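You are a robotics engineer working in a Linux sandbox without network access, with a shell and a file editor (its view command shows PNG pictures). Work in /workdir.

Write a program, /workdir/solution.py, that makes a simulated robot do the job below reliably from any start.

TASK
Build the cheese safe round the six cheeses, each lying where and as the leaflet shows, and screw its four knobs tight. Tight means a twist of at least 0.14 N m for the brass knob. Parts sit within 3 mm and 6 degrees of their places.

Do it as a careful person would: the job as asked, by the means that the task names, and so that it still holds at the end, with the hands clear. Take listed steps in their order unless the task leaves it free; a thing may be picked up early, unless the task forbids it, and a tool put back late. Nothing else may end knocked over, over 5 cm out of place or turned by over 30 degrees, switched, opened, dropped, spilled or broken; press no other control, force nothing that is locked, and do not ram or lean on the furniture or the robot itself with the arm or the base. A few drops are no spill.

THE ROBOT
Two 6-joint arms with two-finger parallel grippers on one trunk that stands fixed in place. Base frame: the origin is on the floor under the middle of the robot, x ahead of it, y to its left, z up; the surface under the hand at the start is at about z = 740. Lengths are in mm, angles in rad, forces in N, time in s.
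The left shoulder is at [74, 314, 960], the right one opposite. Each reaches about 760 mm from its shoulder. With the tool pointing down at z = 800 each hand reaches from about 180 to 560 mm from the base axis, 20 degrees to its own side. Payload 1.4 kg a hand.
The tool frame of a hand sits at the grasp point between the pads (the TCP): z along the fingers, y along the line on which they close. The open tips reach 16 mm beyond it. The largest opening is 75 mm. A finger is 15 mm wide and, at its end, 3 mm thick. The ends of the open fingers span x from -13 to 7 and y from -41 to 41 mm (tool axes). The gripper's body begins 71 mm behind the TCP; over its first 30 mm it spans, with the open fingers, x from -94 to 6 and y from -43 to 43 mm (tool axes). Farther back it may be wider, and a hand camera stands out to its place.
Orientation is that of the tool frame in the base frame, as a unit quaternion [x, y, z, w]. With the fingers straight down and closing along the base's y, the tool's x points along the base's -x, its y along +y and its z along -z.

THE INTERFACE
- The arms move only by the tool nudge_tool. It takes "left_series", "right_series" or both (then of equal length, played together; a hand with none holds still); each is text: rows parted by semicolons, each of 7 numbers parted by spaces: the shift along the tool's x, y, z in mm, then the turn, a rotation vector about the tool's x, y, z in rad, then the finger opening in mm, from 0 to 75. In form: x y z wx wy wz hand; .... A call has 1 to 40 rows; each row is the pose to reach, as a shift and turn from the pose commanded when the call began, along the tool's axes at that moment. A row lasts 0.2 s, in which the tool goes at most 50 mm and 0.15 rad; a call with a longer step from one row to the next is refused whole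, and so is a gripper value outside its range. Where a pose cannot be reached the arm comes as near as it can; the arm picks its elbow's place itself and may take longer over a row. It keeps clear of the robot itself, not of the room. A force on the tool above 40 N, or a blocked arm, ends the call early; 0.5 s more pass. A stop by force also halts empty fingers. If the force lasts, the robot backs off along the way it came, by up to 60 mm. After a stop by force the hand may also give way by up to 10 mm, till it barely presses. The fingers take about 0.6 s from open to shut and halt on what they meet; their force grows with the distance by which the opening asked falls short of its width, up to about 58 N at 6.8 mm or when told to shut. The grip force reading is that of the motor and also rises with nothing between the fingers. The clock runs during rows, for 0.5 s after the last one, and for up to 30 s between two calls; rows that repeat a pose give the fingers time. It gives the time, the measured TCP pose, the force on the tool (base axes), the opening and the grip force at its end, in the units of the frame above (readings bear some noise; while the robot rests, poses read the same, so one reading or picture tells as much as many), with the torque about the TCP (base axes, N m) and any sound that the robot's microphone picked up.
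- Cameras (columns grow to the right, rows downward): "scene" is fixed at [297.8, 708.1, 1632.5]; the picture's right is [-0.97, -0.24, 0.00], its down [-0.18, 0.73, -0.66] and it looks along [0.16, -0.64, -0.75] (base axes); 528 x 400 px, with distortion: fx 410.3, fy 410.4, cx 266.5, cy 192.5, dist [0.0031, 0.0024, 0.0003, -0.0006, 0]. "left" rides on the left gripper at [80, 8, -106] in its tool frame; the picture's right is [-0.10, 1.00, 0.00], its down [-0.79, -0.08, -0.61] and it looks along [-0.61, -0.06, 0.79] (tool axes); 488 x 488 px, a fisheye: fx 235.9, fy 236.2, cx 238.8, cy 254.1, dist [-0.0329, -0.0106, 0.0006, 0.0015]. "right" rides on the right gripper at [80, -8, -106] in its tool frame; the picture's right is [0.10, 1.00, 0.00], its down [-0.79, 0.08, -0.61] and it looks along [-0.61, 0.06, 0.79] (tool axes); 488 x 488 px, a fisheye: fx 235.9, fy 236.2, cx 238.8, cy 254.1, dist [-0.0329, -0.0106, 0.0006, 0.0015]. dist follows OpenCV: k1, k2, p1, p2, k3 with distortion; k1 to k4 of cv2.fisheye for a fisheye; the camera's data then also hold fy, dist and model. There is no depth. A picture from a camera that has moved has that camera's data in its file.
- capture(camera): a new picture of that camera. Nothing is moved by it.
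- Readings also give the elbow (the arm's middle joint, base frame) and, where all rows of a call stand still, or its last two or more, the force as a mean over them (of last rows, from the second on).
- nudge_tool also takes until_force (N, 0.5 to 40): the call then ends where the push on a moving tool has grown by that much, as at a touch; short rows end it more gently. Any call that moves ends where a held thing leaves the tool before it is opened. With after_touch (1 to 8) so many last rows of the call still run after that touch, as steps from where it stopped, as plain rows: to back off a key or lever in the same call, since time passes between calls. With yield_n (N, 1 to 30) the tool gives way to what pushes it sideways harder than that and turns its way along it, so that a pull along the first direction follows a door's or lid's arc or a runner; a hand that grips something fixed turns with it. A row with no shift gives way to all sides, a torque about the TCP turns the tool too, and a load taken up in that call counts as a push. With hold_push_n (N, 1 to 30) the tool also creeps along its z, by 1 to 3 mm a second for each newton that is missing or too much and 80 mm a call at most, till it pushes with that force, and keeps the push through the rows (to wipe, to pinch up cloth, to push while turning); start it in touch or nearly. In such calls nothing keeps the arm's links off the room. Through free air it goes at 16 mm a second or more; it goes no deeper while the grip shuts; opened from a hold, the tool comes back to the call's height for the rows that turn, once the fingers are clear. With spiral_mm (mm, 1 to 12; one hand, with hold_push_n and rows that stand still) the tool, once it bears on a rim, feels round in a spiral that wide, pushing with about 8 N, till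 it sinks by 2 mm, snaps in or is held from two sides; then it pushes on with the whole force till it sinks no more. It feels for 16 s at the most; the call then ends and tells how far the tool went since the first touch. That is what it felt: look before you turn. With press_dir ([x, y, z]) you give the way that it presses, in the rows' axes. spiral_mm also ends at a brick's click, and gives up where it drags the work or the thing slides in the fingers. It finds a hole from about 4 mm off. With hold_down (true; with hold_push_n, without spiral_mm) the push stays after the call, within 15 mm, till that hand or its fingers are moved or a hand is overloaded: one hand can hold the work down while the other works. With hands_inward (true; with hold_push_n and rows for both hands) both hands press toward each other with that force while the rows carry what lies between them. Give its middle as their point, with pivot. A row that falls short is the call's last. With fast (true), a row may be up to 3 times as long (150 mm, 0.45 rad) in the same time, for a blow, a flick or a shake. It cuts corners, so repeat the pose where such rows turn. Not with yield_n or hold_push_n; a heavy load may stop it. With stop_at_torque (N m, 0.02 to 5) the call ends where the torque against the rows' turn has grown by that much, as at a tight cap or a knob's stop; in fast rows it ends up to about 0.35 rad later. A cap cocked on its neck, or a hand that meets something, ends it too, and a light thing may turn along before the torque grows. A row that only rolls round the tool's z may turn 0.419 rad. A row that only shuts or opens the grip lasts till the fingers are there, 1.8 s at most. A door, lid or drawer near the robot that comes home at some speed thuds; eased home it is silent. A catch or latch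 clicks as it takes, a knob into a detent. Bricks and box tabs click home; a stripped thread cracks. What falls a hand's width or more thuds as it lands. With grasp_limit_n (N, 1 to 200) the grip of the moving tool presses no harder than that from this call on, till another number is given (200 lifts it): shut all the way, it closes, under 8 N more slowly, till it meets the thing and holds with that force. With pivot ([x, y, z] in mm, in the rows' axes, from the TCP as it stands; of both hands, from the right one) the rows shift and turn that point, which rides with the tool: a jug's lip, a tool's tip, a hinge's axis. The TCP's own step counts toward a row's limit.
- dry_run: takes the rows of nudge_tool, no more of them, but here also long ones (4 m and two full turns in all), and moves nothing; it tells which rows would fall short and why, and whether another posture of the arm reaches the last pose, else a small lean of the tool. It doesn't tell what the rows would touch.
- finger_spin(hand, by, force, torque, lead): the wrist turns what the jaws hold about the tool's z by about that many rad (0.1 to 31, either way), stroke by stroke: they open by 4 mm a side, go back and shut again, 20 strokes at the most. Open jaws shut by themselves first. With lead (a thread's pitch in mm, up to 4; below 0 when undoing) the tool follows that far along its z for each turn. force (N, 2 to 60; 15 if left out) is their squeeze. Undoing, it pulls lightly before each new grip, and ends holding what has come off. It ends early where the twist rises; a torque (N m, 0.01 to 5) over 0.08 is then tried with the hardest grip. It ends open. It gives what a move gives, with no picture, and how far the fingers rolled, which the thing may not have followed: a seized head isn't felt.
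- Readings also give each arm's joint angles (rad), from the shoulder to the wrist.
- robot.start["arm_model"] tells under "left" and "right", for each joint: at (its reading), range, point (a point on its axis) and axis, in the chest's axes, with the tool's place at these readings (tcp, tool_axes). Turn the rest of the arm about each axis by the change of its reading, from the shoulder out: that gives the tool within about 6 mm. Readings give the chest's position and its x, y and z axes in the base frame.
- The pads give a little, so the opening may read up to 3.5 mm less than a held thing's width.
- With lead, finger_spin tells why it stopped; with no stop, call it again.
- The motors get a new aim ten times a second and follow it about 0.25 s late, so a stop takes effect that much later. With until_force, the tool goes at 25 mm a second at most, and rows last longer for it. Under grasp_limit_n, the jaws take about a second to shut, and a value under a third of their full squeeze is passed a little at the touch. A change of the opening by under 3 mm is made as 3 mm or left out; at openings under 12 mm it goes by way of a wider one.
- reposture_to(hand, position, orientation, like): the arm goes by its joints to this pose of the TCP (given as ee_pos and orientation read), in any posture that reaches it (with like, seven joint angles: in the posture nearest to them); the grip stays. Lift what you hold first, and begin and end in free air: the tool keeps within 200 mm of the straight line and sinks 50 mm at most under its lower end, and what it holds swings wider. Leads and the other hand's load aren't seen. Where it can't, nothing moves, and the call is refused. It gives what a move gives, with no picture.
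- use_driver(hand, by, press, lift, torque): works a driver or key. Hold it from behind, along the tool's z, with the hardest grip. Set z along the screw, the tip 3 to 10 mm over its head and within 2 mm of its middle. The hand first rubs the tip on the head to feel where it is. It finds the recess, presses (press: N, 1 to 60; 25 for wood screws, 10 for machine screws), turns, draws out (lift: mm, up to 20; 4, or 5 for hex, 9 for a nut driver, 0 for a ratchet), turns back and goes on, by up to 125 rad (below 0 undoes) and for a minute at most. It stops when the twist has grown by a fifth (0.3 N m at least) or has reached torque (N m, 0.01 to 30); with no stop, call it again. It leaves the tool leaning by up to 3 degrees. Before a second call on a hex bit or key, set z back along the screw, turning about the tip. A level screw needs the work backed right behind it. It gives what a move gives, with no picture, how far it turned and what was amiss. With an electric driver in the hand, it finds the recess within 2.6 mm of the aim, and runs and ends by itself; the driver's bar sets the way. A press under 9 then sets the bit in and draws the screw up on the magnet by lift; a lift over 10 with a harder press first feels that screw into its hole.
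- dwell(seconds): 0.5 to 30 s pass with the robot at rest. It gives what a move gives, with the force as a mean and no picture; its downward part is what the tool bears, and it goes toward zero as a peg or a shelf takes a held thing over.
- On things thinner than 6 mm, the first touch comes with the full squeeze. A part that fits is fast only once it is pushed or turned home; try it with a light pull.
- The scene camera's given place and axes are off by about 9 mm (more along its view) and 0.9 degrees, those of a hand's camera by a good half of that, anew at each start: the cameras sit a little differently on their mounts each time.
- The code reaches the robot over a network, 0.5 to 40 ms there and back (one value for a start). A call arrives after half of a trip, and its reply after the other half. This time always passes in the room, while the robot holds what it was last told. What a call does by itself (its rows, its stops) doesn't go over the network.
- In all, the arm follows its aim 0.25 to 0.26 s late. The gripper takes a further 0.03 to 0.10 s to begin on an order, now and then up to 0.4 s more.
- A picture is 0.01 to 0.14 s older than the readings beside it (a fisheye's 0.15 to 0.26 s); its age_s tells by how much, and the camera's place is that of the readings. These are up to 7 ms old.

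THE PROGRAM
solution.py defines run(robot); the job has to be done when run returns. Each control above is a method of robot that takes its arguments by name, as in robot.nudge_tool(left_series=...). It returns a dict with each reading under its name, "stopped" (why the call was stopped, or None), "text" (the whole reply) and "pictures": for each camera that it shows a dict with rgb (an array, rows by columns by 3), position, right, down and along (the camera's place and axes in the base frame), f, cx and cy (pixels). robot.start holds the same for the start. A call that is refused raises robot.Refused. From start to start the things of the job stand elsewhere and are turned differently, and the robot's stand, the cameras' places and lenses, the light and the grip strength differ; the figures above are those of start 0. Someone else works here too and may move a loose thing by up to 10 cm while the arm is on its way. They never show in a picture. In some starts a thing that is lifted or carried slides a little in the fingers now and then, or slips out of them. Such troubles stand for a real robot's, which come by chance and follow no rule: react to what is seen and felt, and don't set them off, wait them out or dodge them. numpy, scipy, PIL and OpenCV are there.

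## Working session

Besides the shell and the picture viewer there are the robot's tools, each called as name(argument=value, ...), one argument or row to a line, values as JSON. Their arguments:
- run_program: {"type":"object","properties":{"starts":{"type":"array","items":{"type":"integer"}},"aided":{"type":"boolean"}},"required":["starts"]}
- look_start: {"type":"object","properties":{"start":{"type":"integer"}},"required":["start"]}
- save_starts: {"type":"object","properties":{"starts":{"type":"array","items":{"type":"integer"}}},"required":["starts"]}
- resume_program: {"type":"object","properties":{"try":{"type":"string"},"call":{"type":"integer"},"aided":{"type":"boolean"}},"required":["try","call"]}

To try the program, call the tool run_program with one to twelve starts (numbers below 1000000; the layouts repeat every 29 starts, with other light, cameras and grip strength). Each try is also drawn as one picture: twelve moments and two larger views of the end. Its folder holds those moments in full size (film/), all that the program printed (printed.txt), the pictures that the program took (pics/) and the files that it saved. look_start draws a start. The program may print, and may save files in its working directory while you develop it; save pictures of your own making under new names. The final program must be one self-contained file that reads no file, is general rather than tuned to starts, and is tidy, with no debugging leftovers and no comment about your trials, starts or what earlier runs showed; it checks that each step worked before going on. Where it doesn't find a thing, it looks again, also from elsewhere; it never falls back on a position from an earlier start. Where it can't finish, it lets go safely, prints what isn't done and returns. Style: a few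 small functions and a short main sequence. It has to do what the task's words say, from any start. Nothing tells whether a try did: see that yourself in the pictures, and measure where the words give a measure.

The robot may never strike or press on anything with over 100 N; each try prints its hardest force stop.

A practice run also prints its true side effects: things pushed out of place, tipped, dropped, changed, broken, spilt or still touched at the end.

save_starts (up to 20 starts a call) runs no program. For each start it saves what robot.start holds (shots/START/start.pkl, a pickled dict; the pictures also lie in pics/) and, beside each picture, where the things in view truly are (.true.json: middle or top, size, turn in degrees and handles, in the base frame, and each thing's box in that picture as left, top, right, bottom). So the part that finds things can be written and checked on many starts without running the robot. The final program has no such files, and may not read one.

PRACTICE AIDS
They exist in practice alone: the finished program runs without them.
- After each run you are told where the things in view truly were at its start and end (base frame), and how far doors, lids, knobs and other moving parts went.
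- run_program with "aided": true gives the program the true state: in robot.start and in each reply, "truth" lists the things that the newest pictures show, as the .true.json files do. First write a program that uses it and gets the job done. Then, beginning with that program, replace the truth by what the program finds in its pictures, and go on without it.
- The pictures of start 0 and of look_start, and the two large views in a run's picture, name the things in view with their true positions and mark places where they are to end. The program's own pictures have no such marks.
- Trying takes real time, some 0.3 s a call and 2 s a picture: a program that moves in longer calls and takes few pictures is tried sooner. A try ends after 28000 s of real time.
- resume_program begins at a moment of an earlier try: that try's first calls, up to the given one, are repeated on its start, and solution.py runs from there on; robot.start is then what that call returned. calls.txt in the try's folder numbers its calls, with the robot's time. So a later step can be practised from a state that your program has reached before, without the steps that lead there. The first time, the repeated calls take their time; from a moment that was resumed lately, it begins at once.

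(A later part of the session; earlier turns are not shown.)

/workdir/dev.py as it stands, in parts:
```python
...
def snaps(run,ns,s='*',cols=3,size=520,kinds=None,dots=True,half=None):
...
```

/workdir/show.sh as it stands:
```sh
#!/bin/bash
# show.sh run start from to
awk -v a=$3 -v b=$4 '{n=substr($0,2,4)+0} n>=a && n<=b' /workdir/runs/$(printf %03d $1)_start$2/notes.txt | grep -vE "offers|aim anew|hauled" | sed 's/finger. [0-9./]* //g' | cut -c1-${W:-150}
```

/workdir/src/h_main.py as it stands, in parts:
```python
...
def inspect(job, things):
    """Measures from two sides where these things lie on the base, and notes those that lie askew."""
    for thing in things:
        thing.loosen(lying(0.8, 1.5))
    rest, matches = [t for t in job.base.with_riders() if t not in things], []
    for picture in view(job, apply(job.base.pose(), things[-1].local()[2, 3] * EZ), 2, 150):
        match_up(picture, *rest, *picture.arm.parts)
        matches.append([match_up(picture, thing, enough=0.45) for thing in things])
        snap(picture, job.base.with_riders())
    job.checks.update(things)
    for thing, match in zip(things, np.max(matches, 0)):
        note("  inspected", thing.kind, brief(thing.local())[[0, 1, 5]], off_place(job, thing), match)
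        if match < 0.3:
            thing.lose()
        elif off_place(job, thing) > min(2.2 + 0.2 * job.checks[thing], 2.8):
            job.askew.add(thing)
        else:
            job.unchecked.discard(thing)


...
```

```bash
cd /workdir; cat src/g_job.py
```

```text
# ---------------------------------------------------------------- the work place

THREAD = 6.0  # how high a knob sits on its stud before it is turned
PLACES = {  # in the base's frame, in the leaflet's order
    "pyramid": [flat(0, 0, BASE_TOP)], "white": [flat(-52, 0, BASE_TOP)], "yellow": [flat(52, 0, BASE_TOP)],
    "shelf": [flat(0, 0, BASE_TOP)], "heart": [flat(-52, 0, BASE_TOP + SHELF_TOP)],
    "log": [flat(0, 0, BASE_TOP + SHELF_TOP)], "square": [flat(52, 0, BASE_TOP + SHELF_TOP)],
    "post": [flat(*corner, BASE_TOP, k * np.pi / 2) for k, corner in enumerate(CORNERS)],
    "short": [flat(x, 0, BASE_TOP, np.pi / 2) for x in (-100, 100)], "long": [flat(0, y, BASE_TOP) for y in (-75, 75)],
    "roof": [flat(0, 0, BASE_TOP + POST_HEIGHT)],
    "knob": [flat(*corner, BASE_TOP + POST_HEIGHT + ROOF_THICK + THREAD) for corner in CORNERS]}


class Job:
    """The arms, the things, the room round them, and how far the work has come."""

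    def __init__(self, robot):
        self.belief = Belief()
        self.arms = self.left, self.right = [Arm(robot, self.belief, hand) for hand in SIDE]
        kinds = ("base", "roof", "shelf", "post rack", "panel rack", *CHEESES) + ("knob", "post") * 4 + PANELS * 2
        self.things = self.belief.things = [Frame(self.belief, kind) for kind in kinds]
        self.base, self.roof, self.shelf, post_rack, self.rack = self.things[:5]
        for post, x in zip(self.all("post"), POST_SLOTS):
            post.put(post_rack, flat(x, 0, POST_RACK_TOP), spread(0.5, 0.5, 0.5, 0.7, 0.7, 2))
        for panel, y in zip(self.all("short") + self.all("long"), PANEL_SLOTS):
            panel.put(self.rack, flat(0, y, 6), spread(1, 0.5, 0.5, 1, 0.2, 0.3))
        self.slots = {t: [(t.parent, t.local())] for t in self.things if t.parent}
        self.table = self.fixed = self.site = self.rack_home = None
        self.unchecked, self.checks, self.askew, self.tight = set(), Counter(), set(), set()

    def all(self, *kinds):
        return [t for t in self.things if t.kind in kinds]

    def on_table(self):
        return [t for t in self.things if t.known and t.parent is None]

    def standing(self):
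        return [t for t in self.belief.bodies() if t.parent not in self.arms]

    def missing(self):
        return [t for t in self.things if not t.known]

    def fallen(self):
        """The parts that have come to lie on their sides or on something, the uppermost first."""
        return sorted((t for t in self.on_table() if t.kind in PLACES
                       and (t.tilt() > UPRIGHT or t.pose()[2, 3] + t.shape.low[2] > TABLE + 3)), key=lambda t: -t.top())

    def map_room(self, table):
        """Notes where the table is, and keeps the hands off the leaflet, the wall and the robot's shoulders."""
        x, y = np.moveaxis(GRID, 2, 0)
        tall = (~table & (x > np.percentile(x[table], 35))) | (np.hypot(x - 65, np.abs(y) - 300) < 66)
        self.table = self.belief.table = table
        self.fixed = np.int16(np.kron(np.where(tall, 1100, TABLE), np.ones((int(CELL),) * 2)))

    def terrain(self, *without, built=False):
        """The room without some things; if asked, with the safe as it will stand once it is built."""
        bodies = [(t.shape, t.pose()) for t in self.standing() if t not in without]
        return Terrain(self.fixed, bodies + [(self.roof.shape, self.site @ PLACES["roof"][0])] * built)

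    def go(self, arm, T):
        arm.follow(route(arm, T, self.terrain()))
        note("  LAG", arm.lag()) if np.linalg.norm(arm.lag()) > 7 else 0
        arm.check_lag()

    def park(self, arm):
        if gap(arm.pose(), parking(arm))[0] > 30:
            self.go(arm, parking(arm))

    def make_way(self, arm):
        self.park(self.right if arm is self.left else self.left)

    def catch_up(self):
        """Sets the arms' models back to the present after work on older pictures."""
        for arm in self.arms:
            arm.read(arm.reply)


def parking(arm):
    return pose((300, 500 * arm.side, 1010), tool_frame(0.5 * arm.side, 0.2))


# ---------------------------------------------------------------- looking

VIEWS = (((420, 60, 1070), -9, 30, 0), ((400, 170, 1020), -50, 25, 10), ((340, 60, 990), 14, 8, -8),
         ((330, 330, 1010), 6, 10, 0), ((440, 380, 1010), -6, 32, 0), ((390, 430, 1000), -75, 15, 20))
SPOTS = [(x, y, TABLE) for x in (270, 480, 680) for y in (-100, 150, -350, 400)]


def sweep(arm, T):
    """Goes to a pose high over the table."""
    arm.follow(np.linspace(ik(arm.side, arm.aim), arm.joints_for(T), 20))


def overview(arm):
    for (x, y, z), yaw, tilt, lean in VIEWS:
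        frame = tool_frame(yaw * arm.side * DEG, tilt * DEG, lean * arm.side * DEG)
        sweep(arm, pose((x, y * arm.side - 40, z), frame))
        yield arm.look()
    sweep(arm, parking(arm))


def calibrate(job, pictures):
    """Learns the errors of one arm and its camera from how its pictures show the fingers and the base."""
    parts = pictures[0].arm.parts
    best_fit(pictures[0].recall(), parts, 12, 0.8)
    for picture in pictures:
        find([job.base], [picture], 0.5, sigma=lying(30, 8))
        if job.base.known:
            return [best_fit(picture.recall(), parts + [job.base], 8) for picture in pictures]
    raise Hopeless("the base is nowhere to be seen")


def survey(job):
    """Photographs the table with both hands, calibrates them on the base, and finds the things."""
    sweep(job.left, parking(job.left))
    right, left = list(overview(job.right)), list(overview(job.left))
    calibrate(job, right)
    calibrate(job, left)
    for picture in right:
        best_fit(picture.recall(), [job.base], 8)
    for least, *kinds in (0.5, "roof", "shelf"), (0.5, "post rack"), (0.5, "panel rack"), (0.62, *SMALL), (0.55, *SMALL):
        find([t for t in job.missing() if t.kind in kinds], right + left, least)
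    job.map_room(Overhead(right + left).table_top(job.on_table()))
    job.site = job.base.pose()
    job.catch_up()
    note("MISSING", [t.kind for t in job.missing()])


def view(job, spot, count, far):
    """Moves the handier arm to look at a spot from several sides, and gives a picture from each."""
    tools = np.array([pose(spot, tool_frame(yaw * DEG, tilt * DEG)) @ pose((-24, 0, -far))
                      for yaw in range(0, 360, 20) for tilt in range(-15, 46, 15)])
    terrain, eyes = job.terrain(), tools[:, :3] @ (80, 0, -106, 1)
    slant = np.abs(np.linalg.norm(unit(eyes - spot)[:, :2], axis=1) - 0.5) + (eyes[:, 0] < TRUNK[1, 0] + 10)
    blind = np.exp(-terrain.clearance(np.linspace(eyes, spot + 15 * EZ, 40, axis=1)[:, :33]) / 8)
    costs = {arm: awkwardness(arm, tools, 75, 0, terrain) + 2 * slant + 3 * (blind + bool(arm.held)) for arm in job.arms}
    arm, cost = min(costs.items(), key=lambda option: option[1].min())
    job.make_way(arm)
    for _ in range(count):
        if np.isfinite(cost.min()):
            job.go(arm, tools[cost.argmin()])
            cost += 2 * np.exp(-np.sum((eyes - eyes[cost.argmin()]) ** 2, 1) / 150 ** 2)
            yield arm.look()


def seats(job, thing):
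    """Where a thing belongs, as pairs of what it stands in and its pose there."""
    options = job.slots.get(thing, []) + [(job.base, T) for T in PLACES.get(thing.kind, [])]
    return [(parent, T) for parent, T in options if parent.known]


def adopt(job, thing):
    """Notes what a found thing stands on, if it is upright on the table, in its slot or about in its place."""
    for parent, seat in seats(job, thing) + [(None, flat(*thing.pose()[:2, 3], TABLE - thing.shape.low[2]))]:
        T = inv(parent.pose()) @ thing.pose() if parent else thing.pose()
        x, y, z = apply(inv(seat), T[:3, 3])
        lean = np.clip(T[2, 1], -0.13, 0.13) * (parent is job.rack)  # as far as a slot allows
        near = abs(x) < (30 if thing.kind in PANELS else 10) and abs(y) < 10 and -10 < z < 4
        if near and thing.tilt() < UPRIGHT + abs(lean) / 2:
            local = flat(*T[:2, 3], seat[2, 3], yaw_of(T)) @ pose(R=rot(lean * EX))
            return thing.put(parent, local, lying(1, 1.5))


def look_for(job, thing, spot, close):
    """Looks for a thing round a spot, from afar or from close by, and tells whether it was found."""
    def guesses(overhead, thing, count):
        former = [thing.pose()] * close + thing.trail + [parent.pose() @ T for parent, T in seats(job, thing)]
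        far = np.where(job.table, np.linalg.norm(GRID - spot[:2], axis=2), np.inf)
        if thing.kind in PANELS:
            new = panel_guesses(thing, pictures, spot)
        elif thing.trail and thing.kind in PLACES:
            new = overhead.anywhere(thing, 4 if thing.kind == "knob" else 3, far < (60 if close else 280))
            if not close and np.allclose(spot[:2], thing.trail[-1][:2, 3]):  # it may lie on something of its own colour
                count, reach = (90, 85) if thing.kind in SMALL else (20, 200)
                new += overhead.anywhere(thing, count, (overhead.ground > TABLE) * np.exp(-(far / reach) ** 2))
        else:
            new = overhead.standing(thing, count)
        return new + [Guess(T, spread(3, 3, 2, 3, 3, 4), 0.03) for T in former]
    pictures, far = [], 85 + np.ptp(thing.shape.box, axis=0).max() / 2 if close else 217
    jostled = [t for t in job.all(*PANELS) if t.parent is job.rack and job.rack.known and thing.kind in PANELS]
    for panel in jostled:
        panel.loosen(spread(2, 0, 0, 3, 0, 0))
    for picture in view(job, spot, 2 + (close or thing.kind in PANELS), far):
        fit(picture, picture.arm.parts + jostled + [t for t in job.on_table() if t is not thing])
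        pictures.append(picture)
    checkpoint(job, "look#")
    find([thing], pictures, 0.5 if close else 0.35, guesses)
    snap(pictures[-1].recall(), [thing] * thing.known + pictures[-1].arm.parts) if pictures else 0
    job.catch_up()
    note("SEARCH", thing.kind, np.round(spot), "close" * close, *[brief(thing.pose()), thing.tilt() / DEG] * thing.known)
    return thing.known


def search(job, thing):
    """Looks for a missing thing: where it was last, and then all over the table."""
    last = [np.append(T[:2, 3], heights(job.standing())[cells(T[:3, 3])]) for T in thing.trail[::-1]]
    others = sorted(np.array(SPOTS), key=lambda spot: np.linalg.norm(spot - (last + SPOTS)[0]))
    for spot in last + others + last:
        if look_for(job, thing, spot, False) and look_for(job, thing, thing.middle(), True):
            return adopt(job, thing)
    raise Hopeless("the %s is nowhere to be seen" % thing.kind)


def match_up(picture, thing, *others, enough=0.68):
    """Fits things to a picture, allowing that the first has shifted; tells how well it and its riders matched."""
    arm, belief, group = picture.arm, thing.belief, thing.with_riders()
    loose = thing.parent if "rack" in str(getattr(thing.parent, "kind", "")) else thing
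    sigma, jolts = lying(6, 4), np.random.default_rng(0).normal(size=(7, 6)) * np.c_[[0, 1, 1, 1, 2, 2, 2]]
    if thing is arm.held:
        swing, sink = np.r_[0 * EY, EY], np.r_[-(arm.pose() @ PADS)[2, :3], 0 * EY]
        sigma = spread(4, 0.3, 4, 0.5, 5, 0.5)
        jolts = [k * swing for k in (0, 1.5, -1.5, 3, -3, 5, -5)] + [k * sink for k in (2, 4, 6)]
    mean, cov, results, hidden = belief.mean, belief.cov, [], edges_in_view(picture, group) < 15
    for jolt in (None, *jolts):
        belief.mean, belief.cov, start = mean, cov, 0 * mean
        if results:
            loose.loosen(sigma * np.maximum(1, np.abs(jolt)))
            belief.loosen(arm.slack, 2 * arm.SLACK * (thing is not arm.held))
            start[loose.index] = jolt * sigma
        scores = fit(picture, [thing, *others], 9 if results else 7, jolt=start)
        match = 0.5 if hidden else overall([scores[t] for t in group if t in scores])
        results.append((match - 0.08 * bool(results), belief.mean, belief.cov, len(results), scores))
        if hidden or max(result[0] for result in results) > min(enough, 1 if len(results) < 4 and not group[1:] else 0.52):
            break
    match, belief.mean, belief.cov, width, scores = max(results, key=lambda result: result[0])
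    if match < 0.3:
        belief.mean, belief.cov = mean, cov
    note("  see", arm.hand, "%.2f:" % match, *["%s %.2f/%d" % (t.kind, *v) for t, v in scores.items()], "WIDE%d %.2f" % (width, results[0][0]) if width else "", "HIDDEN" * bool(hidden))
    return match


def observe(arm, thing, *others):
    picture = arm.look()
    match = match_up(picture, thing, *others, *arm.parts)
    snap(picture, [thing, *others, *arm.parts])
    return match


def give_up_on(thing):
    thing.lose()
    raise Trouble("the %s is not where it should be" % thing.kind)


def glance(job, picture):
    """Notices if something nearby, which the picture should show well, has gone from its place."""
    belief, eye = job.belief, picture.arm.camera.pose()[:3, 3]
    for thing in job.on_table():
        group = thing.with_riders()
        if not thing.losses and np.linalg.norm(thing.middle() - eye) < 330 and edges_in_view(picture, group) > 25:
            saved = belief.mean, belief.cov
            thing.loosen(lying(2, 2))
            match = overall(fit(picture, group).values())
            belief.mean, belief.cov = saved
            note("  glance", thing.kind, match, edges_in_view(picture, group)) if match < 0.4 else 0
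            if match < 0.2:
                give_up_on(thing)


# ---------------------------------------------------------------- choosing how to move a thing

Move = namedtuple("Move", "cost arm grasp goal")
DETOUR = 9.0  # what it costs to set a thing down on the way and take it anew


def alike(kind, T):
    """All poses in which a thing looks the same as in this one."""
    n = TURNS.get(kind, 2)
    return np.array([T @ flat(0, 0, 0, 2 * np.pi * k / n) for k in range(n)])


def goals_of(job, kind):
    return np.concatenate([alike(kind, job.site @ place) for place in PLACES[kind]])


def plan_move(job, thing, goals, penalty=0.0, rise=None):
    """The easiest arm, grasp and goal by which to move a thing in one go."""
    terrain, grasps, best = job.terrain(thing), grasps_for(thing), Move(np.inf, None, None, None)
    for arm in job.arms:
        take = grasps.taking(arm, thing.pose(), terrain)
        usable = grasps.only(np.isfinite(take))
        before = take[np.isfinite(take)] + np.reshape(penalty, (-1, 1)) + np.zeros((len(goals), 1))
        bound = before + in_parts(lambda part: usable.leaving(arm, part[:, None], rise=rise), goals)
        for chunk in np.array_split(np.argsort(bound, None), bound.size // 100 + 1):
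            k, g = np.unravel_index(chunk, bound.shape) if bound.size else ([], [])
            if not len(k) or bound[k[0], g[0]] + 0.4 > best.cost or np.isinf(bound[k[0], g[0]]):
                break
            cost = before[k, g] + usable.only(g).leaving(arm, goals[k], terrain, rise)
            if cost.min() < best.cost:
                best = Move(cost.min(), arm, usable.only(g[cost.argmin()]), goals[k[cost.argmin()]])
< truncated lines 292-338 >
... may not turn far enough to right it."""
    best, angles = np.argsort(cost)[:480], np.arange(0, most, (12 if thing.kind in SMALL else 90) * DEG)
    rests = [inv(resting(thing.shape)) @ resting(thing.shape, rot(angle * axis)) for axis in axes for angle in angles]
    poses = np.concatenate([stops[best] @ rest for rest in rests])
    tilt = np.arccos(np.clip(poses[:, 2, 2], -1, 1))
    top_ahead = 1 + poses[:, 0, 2]  # what stays on its side is easiest to right with its top toward the robot
    return poses, np.tile(cost[best], len(rests)) + 12 * tilt + 10 * (tilt > 0.8) * top_ahead


# ---------------------------------------------------------------- taking and leaving

PADS = pose(10 * EZ, rot(-35 * DEG * EY))  # what a held thing turns about; z is the camera's line of sight


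def hover(job, arm, thing, grasp):
    """Brings the open fingers over a thing, and takes a close look at it."""
    root = thing if thing.parent in (None, job.base) else thing.parent
    arm.opening = grasp.width + 2 * FINGER_GAP
    for _ in range(3):
        before = thing.pose()
        job.go(arm, retreat(arm, before @ grasp.pick, max(35, thing.top() - (before @ grasp.pick)[2, 3] + 32)))
        root.loosen(lying(2, 2))
        if thing.kind in PANELS:
            thing.loosen(spread(1.5, 0.3, 0, 2, 0, 0))
        picture = arm.look()
        match = match_up(picture, thing, *[t for t in root.with_riders() if t is not thing], *arm.parts)
        snap(picture, root.with_riders() + arm.parts)
        if match < 0.36:
            give_up_on(min(root, thing, key=lambda t: t.losses))
        glance(job, picture)
        note("  moved", brief(inv(before) @ thing.pose()))
        if gap(before @ grasp.pick, thing.pose() @ grasp.pick)[0] < 7:
            break


def raise_edge(job, arm, panel, grasp):
    """Raises a lying panel's edge on the lower finger till it lies along the pads, and gives the pose it then has."""
    lean, turn = min(((rotvec((T @ grasp.pick @ inv(grasp.held))[:3, :3]), T) for T in HALF_TURNS), key=lambda o: o[0] @ o[0])
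    hinge = pose(2 * panel.shape.middle - grasp.held[:3, 3])
    poses = np.array([panel.pose() @ turn @ hinge @ pose(R=rot(part * lean)) @ inv(hinge) for part in (1, 0.75, 0.5)])
    raised = poses[np.argmin(awkwardness(arm, poses @ grasp.held, arm.opening, 0, job.terrain(panel)) + (4, 2, 0))]
    note("  under", brief(inv(panel.pose() @ grasp.pick) @ arm.pose()), arm.lag(), "raise", gap(raised, panel.pose() @ turn)[1] / DEG, "of", np.linalg.norm(lean) / DEG)
    snap(arm.look(), [panel])
    arm.line(raised @ grasp.held, 4)
    panel.put(None, raised, np.zeros(6))
    snap(arm.look(), [panel])
    return raised


def pick(job, move, thing):
    """Takes a thing up, and looks how it lies in the hand."""
    if move.arm is None:
        raise Trouble("the %s is out of reach" % thing.kind)
    arm, grasp = move.arm, move.grasp
    note("PICK", thing.kind, move.cost, arm.hand, "tilt", np.arcsin(-(thing.pose() @ grasp.pick)[2, 0]) / DEG, "w", grasp.width, brief(thing.pose())[:2], thing.tilt() / DEG, "->", brief(move.goal), np.arccos(move.goal[2, 2] * .99999) / DEG, np.arcsin(-(move.goal @ grasp.pick)[2, 0]) / DEG)
    job.make_way(arm)
    hover(job, arm, thing, grasp)
    before, racked = thing.pose(), thing.parent is job.rack
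    arm.line(before @ grasp.pick)
    if racked and thing.tilt() > 3 * DEG:
        before, grasp = flat(*before[:3, 3], yaw_of(before)), grasp._replace(pick=grasp.held)
        arm.line(before @ grasp.pick, 4)
    arm.settle(before @ grasp.pick)
    if thing.kind in PANELS and grasp.width > 8:
        before, grasp = raise_edge(job, arm, thing, grasp), grasp._replace(pick=grasp.held, width=8)
    off = inv(arm.pose()) @ before @ grasp.pick
    note("  at grasp", brief(off), "lag", arm.lag())
    arm.grip(FORCE[thing.kind])
    note("  grip", arm.width, arm.reply[arm.hand + "_grip_force"], arm.lag())
    low = arm.pose()
    if not 0.6 * grasp.width - 2 < arm.width < grasp.width + 6:
        arm.blocked.append(low)
        give_up_on(thing)
    slip = twist(np.array([off[0, 3], 0, off[2, 3], 0, rotvec(off[:3, :3])[1], 0]))
    sigma = spread(1.2, 0.5, 0.25, 1, 1.5, 1) if thing.kind in SMALL else spread(1.5, 0.5, 1.5, 1, 2, 1)
    thing.put(arm, slip @ inv(grasp.held), sigma * (3 if thing.tilt() > UPRIGHT else 1), PADS).trail = [before]
    arm.held, arm.held_width = thing, arm.width
    job.askew.discard(thing)
    arm.line(shifted(low, LIFT.get(thing.kind, 8) * EZ), 6)
    arm.line(retreat(arm, shifted(low, LIFT.get(thing.kind, 8) * EZ), 25))
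    if racked and observe(arm, *job.rack.with_riders()) < 0.45 and not arm.has_dropped():
        arm.line(low, 6)
        arm.held, arm.blocked = None, arm.blocked + [low]
        thing.put(job.rack, inv(job.rack.pose()) @ before, spread(3, 0.5, 0.5, 1, 0.2, 0.3))
        raise Trouble("the rack came up with the panel")
    observe(arm, thing)
    note("  in hand", job.belief.mean[thing.index] / spread(1, 1, 1, 1, 1, 1), "lag", arm.lag(), arm.width, arm.reply[arm.hand + "_grip_force"])
    return arm


def holding(arm, goal, height=0.0):
    """The tool pose that holds the thing in the hand at some height over its goal."""
    return shifted(goal, height * EZ) @ inv(arm.held.local())


def check_hold(job, arm, parent, local):
    """Looks at the held thing, which may have slid in the fingers, and at the place where it is to be set."""
    thing, group = arm.held, parent.with_riders() if parent else []
    if arm.has_dropped():
        raise Trouble("the %s has slipped out of the fingers" % thing.kind)
    thing.loosen(spread(0.4, 0.1, 0.1 if thing.kind in SMALL else 0.4, 0.1, 0.4, 0.1))
    picture = arm.look()
    match = match_up(picture, thing, *arm.parts)
    if not parent:
        glance(job, picture)
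    elif edges_in_view(picture, group) > 30 and match_up(picture, *group) < 0.25:
        snap(picture, [thing, *group, *arm.parts])
        give_up_on(parent)
    snap(picture, [thing, *group, *arm.parts])
    if np.any(np.abs(job.belief.mean[thing.index]) > spread(4, 4, 4, 4, 4, 4)):
        tool = holding(arm, parent.pose() @ local if parent else local)
        if np.isinf(awkwardness(arm, tool[None], arm.width + 6, 10, job.terrain())[0]):
            raise Trouble("the %s has slid too far in the fingers" % thing.kind)
    return match


def release(arm, parent, local, sigma):
    """Lets go of a thing that has come to rest about at this pose, draws the hand back and looks at it."""
    thing, arm.held = arm.held, None
    thing.put(parent, local, sigma)
    arm.open(arm.width + (7 if parent else 14))
    arm.line(retreat(arm, arm.pose(), max(35, thing.top() - arm.pose()[2, 3] + 28)))
    if thing.tilt() > UPRIGHT:
        thing.lose()
    elif observe(arm, thing, *[t for t in (parent.with_riders() if parent else []) if t is not thing]) < 0.3:
        give_up_on(thing)
    note("  left at", brief(inv(local) @ thing.local()))


def lay(job, arm, parent, local):
    """Sets the held thing down on the table (no parent) or, with more care, on the base."""
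    def goal():
        return parent.pose() @ local if parent else local
    thing, drift = arm.held, np.zeros(3)
    job.go(arm, holding(arm, goal(), DROP.get(thing.kind, 35) + 12 if parent else 30))
    check_hold(job, arm, parent, local)
    if thing.kind in PANELS:  # seen edge on, it may hang higher or lower than it seems
        arm.line(holding(arm, goal(), 16), 8)
        arm.settle(holding(arm, goal(), 15), 0.5, 4)
        arm.sink(5)
        note("  down", brief(inv(goal()) @ thing.pose()), "lag", arm.lag())
        return release(arm, None, flat(*thing.pose()[:2, 3], TABLE, yaw_of(thing.pose())), lying(3, 2))
    arm.line(holding(arm, goal(), 5), 8)
    if parent:
        arm.settle(holding(arm, goal(), 4))
        check_hold(job, arm, parent, local)
    for allowed in (0.8, 1.1, np.inf):
        arm.settle(holding(arm, shifted(goal(), -0.5 * drift), 2.5), 0.5, 4)
        note("  over", brief(inv(goal()) @ thing.pose()))
        arm.nudge(-3.8 * EZ, step=2)
        drift = (thing.pose() - goal())[:3, 3] * (1, 1, 0)
        note("  down", brief(inv(goal()) @ thing.pose()), "lag", arm.lag(), "tool", brief(inv(goal()) @ arm.pose()))
        if not parent or np.linalg.norm(drift) < allowed:
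            break
        arm.nudge(3.8 * EZ)
    T = inv(goal()) @ thing.pose()
    release(arm, parent, local @ flat(*T[:2, 3], 0, yaw_of(T)), lying(1.2, 2))


def set_aside(job, thing, goals, keep_free=False):
    """Moves a thing to a free spot on the table from which it can go on to one of its goals; rights it if it fell."""
    stops, cost = stopovers(job, thing, goals, keep_free)
    if thing.tilt() > UPRIGHT and thing.kind not in PANELS:
        most = thing.tilt() + (0.1 if thing.kind in SMALL else 0.8)
        stops, cost = tipped(thing, stops, cost, [tipping_axis(thing.pose())], most)
    move = plan_move(job, thing, stops, cost, 30)
    lay(job, pick(job, move, thing), None, move.goal)


def put_down(job, arm):
    """Frees a hand by setting what it holds on the table."""
    thing, hold = arm.held, inv(arm.held.local())
    axes = [hold[:3, 1], -hold[:3, 1], tipping_axis(thing.trail[-1])]
    stops, cost = tipped(thing, *stopovers(job, thing, goals_of(job, thing.kind)), axes, 3.1)
    near = np.argsort(cost + awkwardness(arm, stops @ hold, 0, 30))[:400]
    cost = cost[near] + awkwardness(arm, stops[near] @ hold, arm.width + 14, 30, job.terrain())
    if np.isinf(cost.min()):
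        raise Trouble("there is no place to set down the " + thing.kind)
    note("PUT DOWN", thing.kind, brief(stops[near[cost.argmin()]]))
    job.make_way(arm)
    lay(job, arm, None, stops[near[cost.argmin()]])


# ---------------------------------------------------------------- getting over troubles

def draw_back(job, arm):
    """Takes a hand up into free air, and notes whether it still holds its thing."""
    if arm.held and not arm.has_dropped():
        arm.grip(FORCE[arm.held.kind])
    if arm.has_dropped():
        arm.held.lose(-arm.overrun)
        arm.held = None
    if not arm.held and arm.opening == 0:
        arm.open(arm.width + 10)
    terrain, cloud = job.terrain(), hand_cloud(arm.width)
    if arm.held:
        cloud = np.vstack([cloud, apply(arm.held.local(), arm.held.shape.cloud)])
    tools = np.array([shifted(arm.pose(), h * EZ) if arm.held else above(arm.pose(), h) for h in range(0, 141, 10)])
    clear = (terrain.clearance(placed(cloud, tools), 8) > 2) | (arm.reach(tools) < 0.03)
    if clear.argmax() or np.linalg.norm(arm.lag()) > 8:
        arm.line(tools[max(clear.argmax(), 1)], 6)


def drags(job, panel, terrain):
    """Spots on a fallen panel, shifts by which to draw them, and what it would then cost to take the panel.

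    A steep panel is drawn upright by its top edge; a lying one till it juts out over an edge, for a finger to get under.
    """
    def level(shift):
        return apply(toppled(panel.shape, shifted(start, shift), ground)[-1], panel.shape.middle)[2]
    start, grasps, ground = panel.pose(), grasps_for(panel), heights([t for t in job.standing() if t is not panel])
    if panel.tilt() < 37 * DEG:
        top = PANEL_HEIGHT * start[:3, 2]
        yield start[:3, 3] + top + 3 * EZ, np.append(-top[:2], max(PANEL_HEIGHT - 8 - top[2], 0)), 0
    for shift in np.vstack([disc(far, n=12) for far in (15, 30, 45, 60, 80)]) @ np.eye(2, 3):
        way = placed(panel.shape.cloud, np.array([shifted(start, t * shift) for t in (0.4, 0.7, 1)]))
        if abs(start[2, 1]) > 0.9 and terrain.clearance(way, -4).min() and abs(level(shift + 15 * unit(shift)) - level(0)) < 3:
            take = min(grasps.taking(arm, shifted(start, shift), terrain).min() for arm in job.arms)
            yield panel.middle() + 4 * EZ, shift, take + np.linalg.norm(shift) / 40


def plan_drag(job, panel):
    """The arm, the tool pose and the shift that make a fallen panel clearly easier to take, if any do."""
    terrain, best = job.terrain(panel), Move(taking_cost(job, panel) - 5, None, None, None)
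    for spot, shift, take in drags(job, panel, terrain) if best.cost > 4 and panel.tilt() > UPRIGHT else ():
        tools = np.array([pose(spot, tool_frame(yaw * DEG, tilt * DEG)) @ pose((-6, 0, -16))
                          for yaw in range(0, 360, 8) for tilt in range(0, 46, 9)])
        uneven = 40 * np.abs(tools[:, :3, 1] @ panel.pose()[:3, 1])
        for arm in job.arms:
            cost = take + uneven + sum(awkwardness(arm, T, 24, 30, terrain) for T in (tools, shifted(tools, shift))) / 2
            best = min(best, Move(cost.min(), arm, tools[cost.argmin()], shift), key=lambda move: move.cost)
    return best


def drag(job, panel, move):
    """Draws a panel along under the fingertips, after a close look at it."""
    arm, before = move.arm, panel.middle()
    note("DRAG", arm.hand, move.goal, move.cost, panel.tilt() / DEG)
    arm.opening = 24.0
    job.make_way(arm)
    job.go(arm, shifted(move.grasp, 35 * EZ))
    panel.loosen(lying(2, 2))
    if observe(arm, panel) < 0.36:
        give_up_on(panel)
    tool = shifted(move.grasp, panel.middle() - before + 4 * EZ)
    arm.line(tool, 7)
    arm.settle(tool)
    arm.sink(3)
    snap(arm.look(), [panel])
    goal = shifted(arm.pose(), move.goal)
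    arm.nudge(move.goal, step=4)
    for _ in range(2):
        arm.nudge(arm.miss(goal)[0] * (0.6, 0.6, 0), step=4)
    note("  dragged", arm.miss(goal)[0], arm.lag(), arm.reply[arm.hand + "_wrist_force"])
    snap(arm.look(), [panel])
    panel.lose(move.goal)
    arm.line(shifted(arm.pose(), 40 * EZ), 6)


def recover(job):
    """Finds what is lost, frees the hands, and sets what has fallen upright on the table."""
    for _ in range(16):
        if job.missing():
            search(job, job.missing()[0])
        elif job.left.held or job.right.held:
            put_down(job, job.left if job.left.held else job.right)
        elif job.fallen():
            thing = job.fallen()[0]
            if thing.kind in PANELS and (move := plan_drag(job, thing)).arm:
                drag(job, thing, move)
            else:
                make_room(job, thing)
                set_aside(job, thing, goals_of(job, thing.kind))
        else:
            return
    raise Hopeless("a fallen part can't be set upright")


def report(job, trouble):
    """Tells of a trouble, after which all that stands on the base has to be checked again."""
    print("Trouble:", trouble)
    job.unchecked.update(job.things)


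def persist(job, step, *args):
    """Carries out a step; after a trouble, puts things right and tries anew."""
    for attempt in range(8):
        try:
            for arm in job.arms if attempt else ():
                draw_back(job, arm)
            recover(job)
            return step(job, *args)
        except (Trouble, job.left.robot.Refused) as trouble:
            note("TROUBLE", trouble)
            report(job, trouble)
    raise Hopeless("a step failed time and again")
```

```bash
cd /workdir; for s in 0 17 23 25 32 22 28 26 20; do echo == $s; W=110 ./show.sh 50 $s 0 2000 | grep -E "inspected (post|short|long)" | head -16 | sed 's/ inspected//; s/  */ /g' | cut -c1-70 | paste - - ; done
```

```text
== 0
[ 751 1206] post [100.2 -75. 91.1] 0.66 0.74	[ 751 1206] post [100.5 75.5 179.9] 0.84 0.76
[ 751 1206] post [-101.1 -75.7 -1.1] 1.38 0.5	[ 751 1206] post [-96.7 73. -72. ] 10.82 0.64
[ 751 1206] short [-100.8 2.3 -89.9] 2.48 0.68	[ 751 1206] long [ 1.3 74.8 -179.9] 1.34 0.81
[ 751 1206] short [100. -0.1 -89.6] 0.28 0.8	[ 751 1206] long [ -0.4 -74.8 -179.6] 0.48 0.76
[ 755 1215] post [100.2 -75. 91.2] 0.75 0.75	[ 755 1215] post [ 100.6 75.3 -179.6] 0.93 0.73
[ 755 1215] post [-101.1 -76. -2.4] 1.56 0.5	[ 755 1215] post [-91.2 66.3 -59.6] 18.27 0.62
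[ 755 1215] short [-100.9 2.2 -90.1] 2.4 0.67	[ 755 1215] long [ 0. 74.6 -179.9] 0.49 0.83
[ 755 1215] short [100.4 0.3 -89.4] 0.57 0.82	[ 755 1215] long [ -0.6 -75.9 -179.5] 1.25 0.76
== 17
[ 666 1125] post [-100.4 -75.2 0.5] 0.6 0.59	[ 666 1125] post [100.3 -75.5 90. ] 0.6 0.47
[ 666 1125] post [ 100.2 79.1 -179.9] 4.08 0.59	[ 666 1125] post [-101.6 75.5 -88.6] 1.71 0.69
[ 666 1125] short [-99.9 1.6 -89.2] 1.63 0.77	[ 666 1125] long [ 5.3 74.4 179.6] 5.33 0.49
[ 666 1125] short [100.6 -0.1 -89.6] 0.62 0.54	[ 666 1125] long [ -0.8 -75.3 179.5] 1.65 0.6
[ 670 1137] post [-100.2 -75.4 1. ] 0.63 0.61	[ 670 1137] post [ 93.6 -82.7 89.9] 9.99 0.5
[ 670 1137] post [ 102.8 74.8 -177.5] 2.8 0.61	[ 670 1137] post [-100.1 74.6 -88. ] 1.24 0.63
[ 670 1137] short [-99. 1.8 -89.1] 2.07 0.77	[ 670 1137] long [ 3.9 74.6 -179.8] 3.95 0.71
[ 670 1137] short [102.6 0. -90. ] 2.72 0.54	[ 670 1137] long [ -0.8 -75.2 179. ] 1.06 0.63
== 23
[ 761 1213] post [-99.7 75.2 -89.7] 0.55 0.7	[ 761 1213] post [-100.4 -75.3 2.3] 1.41 0.67
[ 761 1213] post [100.8 -75.2 88.6] 0.86 0.64	[ 761 1213] post [101.3 74.4 179.8] 1.43 0.72
[ 761 1213] short [101.4 1.5 -89.7] 2.07 0.65	[ 761 1213] long [ -0.9 74.4 -179.5] 1.07 0.64
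[ 761 1213] short [-100.8 0.1 -89.8] 0.85 0.71	[ 804 1286] post [-99. 75.2 -89.8] 1.1 0.7
[ 804 1286] post [-99.9 -75.7 -0.9] 0.77 0.6	[ 804 1286] post [101. -76.2 91.4] 1.59 0.55
[ 804 1286] post [101.3 74.5 179.8] 1.39 0.71	[ 804 1286] short [101.7 0.9 -89.2] 1.95 0.66
[ 804 1286] long [ -0.4 74.1 -179.9] 1.03 0.84	[ 804 1286] short [-100.8 -0.2 -89.8] 0.87 0.71
[ 804 1286] long [ 2.1 -78.5 179.8] 4.04 0.71	[ 808 1299] post [-98.7 75.3 -89.7] 1.39 0.7
== 25
[ 661 1111] post [-99.8 -74.9 -1.2] 0.75 0.58	[ 661 1111] post [100.9 -76.6 89.4] 1.85 0.62
[ 661 1111] post [-99.4 75.3 -92.2] 1.37 0.69	[ 661 1111] post [101.5 75.8 178.9] 1.73 0.59
[ 661 1111] short [-100.3 1.5 -89.8] 1.58 0.77	[ 661 1111] long [ 2.5 -76.7 0.1] 2.96 0.66
[ 661 1111] short [102.2 -1.4 -90. ] 2.77 0.81	[ 661 1111] long [ 1.2 75.3 0.5] 1.3 0.78
[ 703 1183] post [-99.9 -74.7 -2.1] 1.28 0.57	[ 703 1183] post [101.1 -76.3 90.2] 1.72 0.61
[ 703 1183] post [-99.1 74.8 -92.1] 1.35 0.69	[ 703 1183] post [100.8 75.8 179.5] 1.24 0.66
[ 703 1183] short [-100.1 1.5 -90.1] 1.46 0.78	[ 703 1183] long [ 2. -77.1 -0.1] 2.9 0.64
[ 703 1183] short [100.7 2. -89.7] 2.1 0.82	[ 703 1183] long [ 0.5 75.5 0.6] 0.84 0.79
== 32
[ 527 964] post [-100.8 -75.7 0.5] 1.04 0.76	[ 527 964] post [100. -75.3 89.6] 0.34 0.72
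[ 527 964] post [-99.5 75.6 -92.7] 1.64 0.76	[ 527 964] post [100.5 74.6 180. ] 0.65 0.79
[ 725 1268] post [-100.5 -75.7 -0.6] 0.89 0.62	[ 725 1268] post [100.8 -76.3 90.9] 1.58 0.63
[ 725 1268] post [-98.9 75.3 -92.1] 1.33 0.64	[ 725 1268] post [101.5 74.2 179.7] 1.71 0.68
[ 725 1268] short [-101.2 0.6 -90.1] 1.37 0.69	[ 725 1268] long [ 1.9 -77.5 179.9] 3.09 0.67
[ 725 1268] short [101.5 -0.3 -89.9] 1.5 0.59	[ 725 1268] long [ 0. 73.8 -179.8] 1.22 0.78
[ 729 1280] post [-100.4 -75.5 -0.6] 0.69 0.62	[ 729 1280] post [101.1 -76.8 90.9] 2.13 0.59
[ 729 1280] post [-99.1 75.3 -91.4] 1.02 0.66	[ 729 1280] post [101.5 74.4 179.7] 1.64 0.69
== 22
[ 679 1124] post [101.4 74.9 179.6] 1.39 0.7	[ 679 1124] post [-99.8 -75. -3.5] 2.09 0.65
[ 679 1124] post [-99.6 75.4 -91. ] 0.64 0.73	[ 679 1124] post [100.8 -75.3 89.5] 0.89 0.63
[ 679 1124] short [101.8 1.2 -90.4] 2.15 0.76	[ 679 1124] long [ -0.4 75.1 -179.6] 0.43 0.8
[ 679 1124] short [-100.7 1.1 -91. ] 1.3 0.66	[ 679 1124] long [ -0.2 -74.8 179.7] 0.42 0.61
== 28
[ 706 1161] post [100.2 -75.9 90.3] 0.92 0.64	[ 706 1161] post [-99.8 75.4 -89. ] 0.59 0.74
[ 706 1161] post [-101.1 -74.7 0.3] 1.21 0.71	[ 706 1161] post [100.6 75.2 176.1] 2.32 0.72
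[ 706 1161] short [100.8 0.2 90. ] 0.91 0.79	[ 706 1161] long [-0.2 75.5 0.1] 0.67 0.84
[ 706 1161] short [-101.7 2. 89.6] 2.62 0.71	[ 750 1234] post [100.5 -75.9 90.3] 1.08 0.63
[ 750 1234] post [-100.2 75.3 -89.7] 0.36 0.75	[ 750 1234] post [-100.8 -75.1 1.6] 0.96 0.78
[ 750 1234] post [100.9 75.1 177.8] 1.33 0.7	[ 750 1234] short [101.4 0.3 90.1] 1.56 0.8
[ 750 1234] long [-0.2 75.1 -0.6] 0.38 0.84	[ 750 1234] short [-101.2 0.3 90.1] 1.31 0.84
[ 791 1294] post [ 99.4 -75.3 88.7] 0.81 0.62	[ 791 1294] post [-100.4 75.5 -91.2] 0.74 0.73
== 26
[ 680 1169] post [100.7 -75. 89.9] 0.68 0.7	[ 680 1169] post [100.8 75.8 178.9] 1.12 0.63
[ 680 1169] post [-98.9 72.9 -81.7] 4.97 0.71	[ 680 1169] post [-100.1 -74.9 -0.8] 0.51 0.59
[ 680 1169] short [103.9 0.1 89.6] 3.92 0.66	[ 680 1169] short [-99.7 1.7 90.4] 1.71 0.78
[ 684 1179] post [100.8 -75. 89.8] 0.81 0.69	[ 684 1179] post [101.3 75.7 178.7] 1.5 0.6
[ 684 1179] post [-101.9 78. -85. ] 4.39 0.69	[ 684 1179] post [-100.2 -74.9 -1.2] 0.71 0.61
[ 684 1179] short [101.8 1.2 90.1] 2.25 0.75	[ 684 1179] short [-100.7 1.6 90.5] 1.77 0.78
[ 688 1189] post [101. -75. 89.6] 0.98 0.7	[ 688 1189] post [101.6 76.1 178.1] 2.11 0.59
[ 688 1189] post [-101.4 77.3 -89. ] 3.85 0.68	[ 688 1189] post [-100. -75.1 -1. ] 0.82 0.55
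== 20
[ 686 1068] post [-100.4 -74.9 -0.1] 0.37 0.76	[ 686 1068] post [101.1 -98.7 90.8] 23.71 0.52
[ 686 1068] post [-100.9 74.5 -89.9] 1.04 0.81	[ 686 1068] post [100. 74.4 178.9] 0.72 0.7
[ 686 1068] short [105.3 21.1 -88.7] 21.75 0.34	[ 690 1079] post [-100.4 -74.9 -0.7] 0.43 0.76
[ 690 1079] post [103.6 -95.9 88.3] 21.24 0.58	[ 690 1079] post [-100.4 74.7 -88.3] 1.04 0.81
[ 690 1079] post [ 98.4 74.6 177.7] 1.65 0.57	[ 690 1079] short [107. 20.7 -87.1] 21.89 0.39
[ 694 1093] post [-100.1 -75.4 1.5] 0.9 0.71	[ 694 1093] post [ 106. -105.1 87.1] 30.75 0.46
[ 694 1093] post [-101.2 74.7 -88.6] 1.27 0.82	[ 694 1093] post [100.1 75.1 178.3] 1.02 0.7
[ 694 1093] short [108.3 21.1 -87. ] 22.67 0.38	[ 698 1107] post [-100.2 -75.4 1. ] 0.63 0.75
```

```bash
cd /workdir; W=150 ./show.sh 50 20 520 600 | grep -v "step " | head -90
```

```text
[ 520   871]   see left 0.76: post 0.77/123 base 0.72/137 shelf 0.62/276 pyramid 0.26/23 white 0.09/7 yellow 0.39/35 heart 0.59/50 log 0.61/55 square 
[ 520   871]   left at [ 0.3 -0.2  0.  -0.1 -0.   0.5]
[ 520   871] CHECKPOINT short520
[ 520   871] PICK short 2.98 left tilt 40.05 w 8 [621.8 139.4] 0.63 -> [441.9  37.2 764.3  -0.   -0.1  -0.6] 0.27 40.08
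[ 522   874]   see left 0.79: short 0.82/86 panel rack 0.81/155 long 0.82/140 short 0.80/110 long 0.74/95  
[ 522   874]   moved [ 1.8 -0.2  0.2  0.6 -0.  -0.3]
[ 524   878]   at grasp [ 0.5 -0.1 -0.1 -0.1  0.1  0.1] lag [-0.   -0.39  0.23]
[ 525   879]   grip 7.3 28.8 [-0.   -0.7   0.35]
[ 528   882]   see left 0.80: panel rack 0.82/115 long 0.85/130 short 0.80/129 long 0.74/77  
[ 529   882]   see left 0.60: short 0.62/104  
[ 529   882]   in hand [ 0.52 -0.37 -2.41  0.27  0.83  1.67] lag [-0.21 -0.34  3.36] 7.3 28.0
[ 531   887]   see left 0.58: short 0.68/106 WIDE3 0.39 
[ 531   887]   see left 0.69: base 0.67/47 shelf 0.72/252 pyramid 0.50/16 white 0.56/22 yellow 0.55/17 heart 0.65/69 log 0.61/77 square 0.76/96 post 0
[ 531   887]   over [  4.4  17.  128.1  -1.5  -1.1   0.4]
[ 534   890]   see left 0.68: short 0.69/105  
[ 534   890]   see left 0.71: base 0.80/44 shelf 0.75/237 pyramid 0.34/16 white 0.53/21 yellow 0.55/20 heart 0.63/78 log 0.62/76 square 0.75/97 post 0
[ 537   894]   try 0 0 [ -0.   -0.8 113.9   0.2   0.    0.3]
[ 543   900]   see left 0.66: short 0.68/102  
[ 543   900]   see left 0.71: base 0.85/41 shelf 0.74/235 pyramid 0.35/16 white 0.62/20 yellow 0.57/18 heart 0.64/77 log 0.60/77 square 0.74/97 post 0
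[ 543   900]    -> [ -0.2   0.3 103.9   0.3   0.3   0.2] [ 0.89 -0.33  0.29]
[ 545   902]   see left 0.66: short 0.68/94  
[ 545   902]   see left 0.70: base 0.82/45 shelf 0.71/218 pyramid 0.32/11 white 0.52/18 yellow 0.53/18 heart 0.63/76 log 0.60/75 square 0.74/97 post 0
[ 552   911]   see left 0.51: short 0.75/11 WIDE2 0.42 
[ 552   911]   see left 0.67: base 0.72/69 shelf 0.68/158 pyramid 0.19/15 white 0.15/11 yellow 0.13/7 heart 0.70/67 log 0.65/67 square 0.65/48 post 0.
[ 552   911]   home [-19.   -0.5  -5.3  -0.   11.9   0.2] [-1.06 -0.03 -3.25]
[ 552   911] trouble the short sticks on its way down
[ 556   921]   see left 0.54: short 0.56/95  
[ 556   921]   see left 0.68: base 0.69/33 shelf 0.69/158 yellow 0.53/16 heart 0.59/65 log 0.63/73 square 0.78/96 post 0.72/102 post 0.81/35 post 0.66
[ 556   921]   over [  1.5  17.  126.5   0.3  -0.5  -0.4]
[ 559   924]   see left 0.56: short 0.58/105  
[ 559   924]   see left 0.69: base 0.80/36 shelf 0.68/142 pyramid 0.27/10 white 0.37/8 yellow 0.50/18 heart 0.60/77 log 0.62/75 square 0.74/97 post 0.
[ 562   928]   try 0 0 [  0.6  -0.5 112.9  -0.3  -0.3   0.2]
[ 567   933]   see left 0.56: short 0.58/105  
[ 567   933]   see left 0.68: base 0.72/34 shelf 0.65/119 pyramid 0.25/7 yellow 0.48/19 heart 0.66/67 log 0.61/77 square 0.73/97 post 0.76/99 post 0.8
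[ 567   933]    -> [  7.3  -0.4 110.2  -0.7  -1.7   1.1] [-3.61  1.27 -4.12]
[ 571   938]   try 0 0 [ -0.2  -0.2 112.2   0.    0.    0. ]
[ 575   941]   see left 0.55: short 0.57/105  
[ 575   941]   see left 0.69: base 0.73/35 shelf 0.66/132 pyramid 0.23/9 white 0.30/6 yellow 0.48/19 heart 0.67/76 log 0.62/77 square 0.73/97 post 0.7
[ 575   941]    -> [  4.1  -1.7 110.2  -0.4  -0.9   0.5] [-2.97  0.87 -3.6 ]
[ 579   946]   try 1.3 0.0 [  0.3   0.3 113.4   0.2   0.2  -0.4]
[ 584   951]   see left 0.57: short 0.59/106  
[ 584   951]   see left 0.67: base 0.71/34 shelf 0.65/130 pyramid 0.27/9 yellow 0.45/19 heart 0.65/77 log 0.62/77 square 0.74/97 post 0.73/99 post 0.7
[ 584   951]    -> [  5.3  -4.  110.3  -0.7  -1.1  -0.1] [-3.3   0.9  -4.08]
[ 588   956]   try 0.65 1.13 [  0.    1.  113.3   0.1   0.2   0.1]
[ 593   960]   see left 0.56: short 0.58/104  
[ 593   960]   see left 0.69: base 0.80/34 shelf 0.66/123 pyramid 0.32/8 yellow 0.46/19 heart 0.67/73 log 0.63/77 square 0.74/97 post 0.75/100 post 0.
[ 593   960]    -> [  6.5   0.4 110.2  -0.4  -1.5   0.4] [-3.5   1.4  -3.99]
[ 596   964]   try -0.65 1.13 [ -0.9   0.9 113.2  -0.    0.   -0.1]
```

```bash
cd /workdir; export OMP_NUM_THREADS=1; sed -n 1,200p dev.py | grep -E "^def " ; python -c "
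import sys; sys.path.insert(0,'/workdir')
from dev import *
snaps(50,[545,552,556,567],20,cols=2,size=600)
"
```

```text
def start(s): return pickle.load(open('/workdir/shots/%d/start.pkl'%s,'rb'))
def log(run,s='*'): return pickle.load(open(glob.glob('/workdir/runs/%03d_start%s/log.pkl'%(run,s))[0],'rb'))
def cam_pose(p): return pose(p["position"], np.column_stack([p["right"], p["down"], p["along"]]))
def truth(s):
def reading(r,h):
def world(r):
def take(arm,p,w=75.0):
def overlay(pic,bodies,scale=3,box=None,found=True):
def crop(pic,body,bodies=None,size=480):
def true_pose(t):
def from_truth(b,T):
def shots(L):
def retake(arms,h,p,last):
def pixel_rays(pic,uv):
def paint_samples(pic):
def log(run,s='*'):
def note(*a):
def rdir(run,s='*'): return glob.glob('/workdir/runs/%03d_start%s'%(run,s))[0]
def ck(run,name,s='*'): return restore(rdir(run,s)+'/ck_%s.pkl'%name)
def snaps(run,ns,s='*',cols=3,size=520,kinds=None,dots=True,half=None):
def plan_view(job,k=.6):
```

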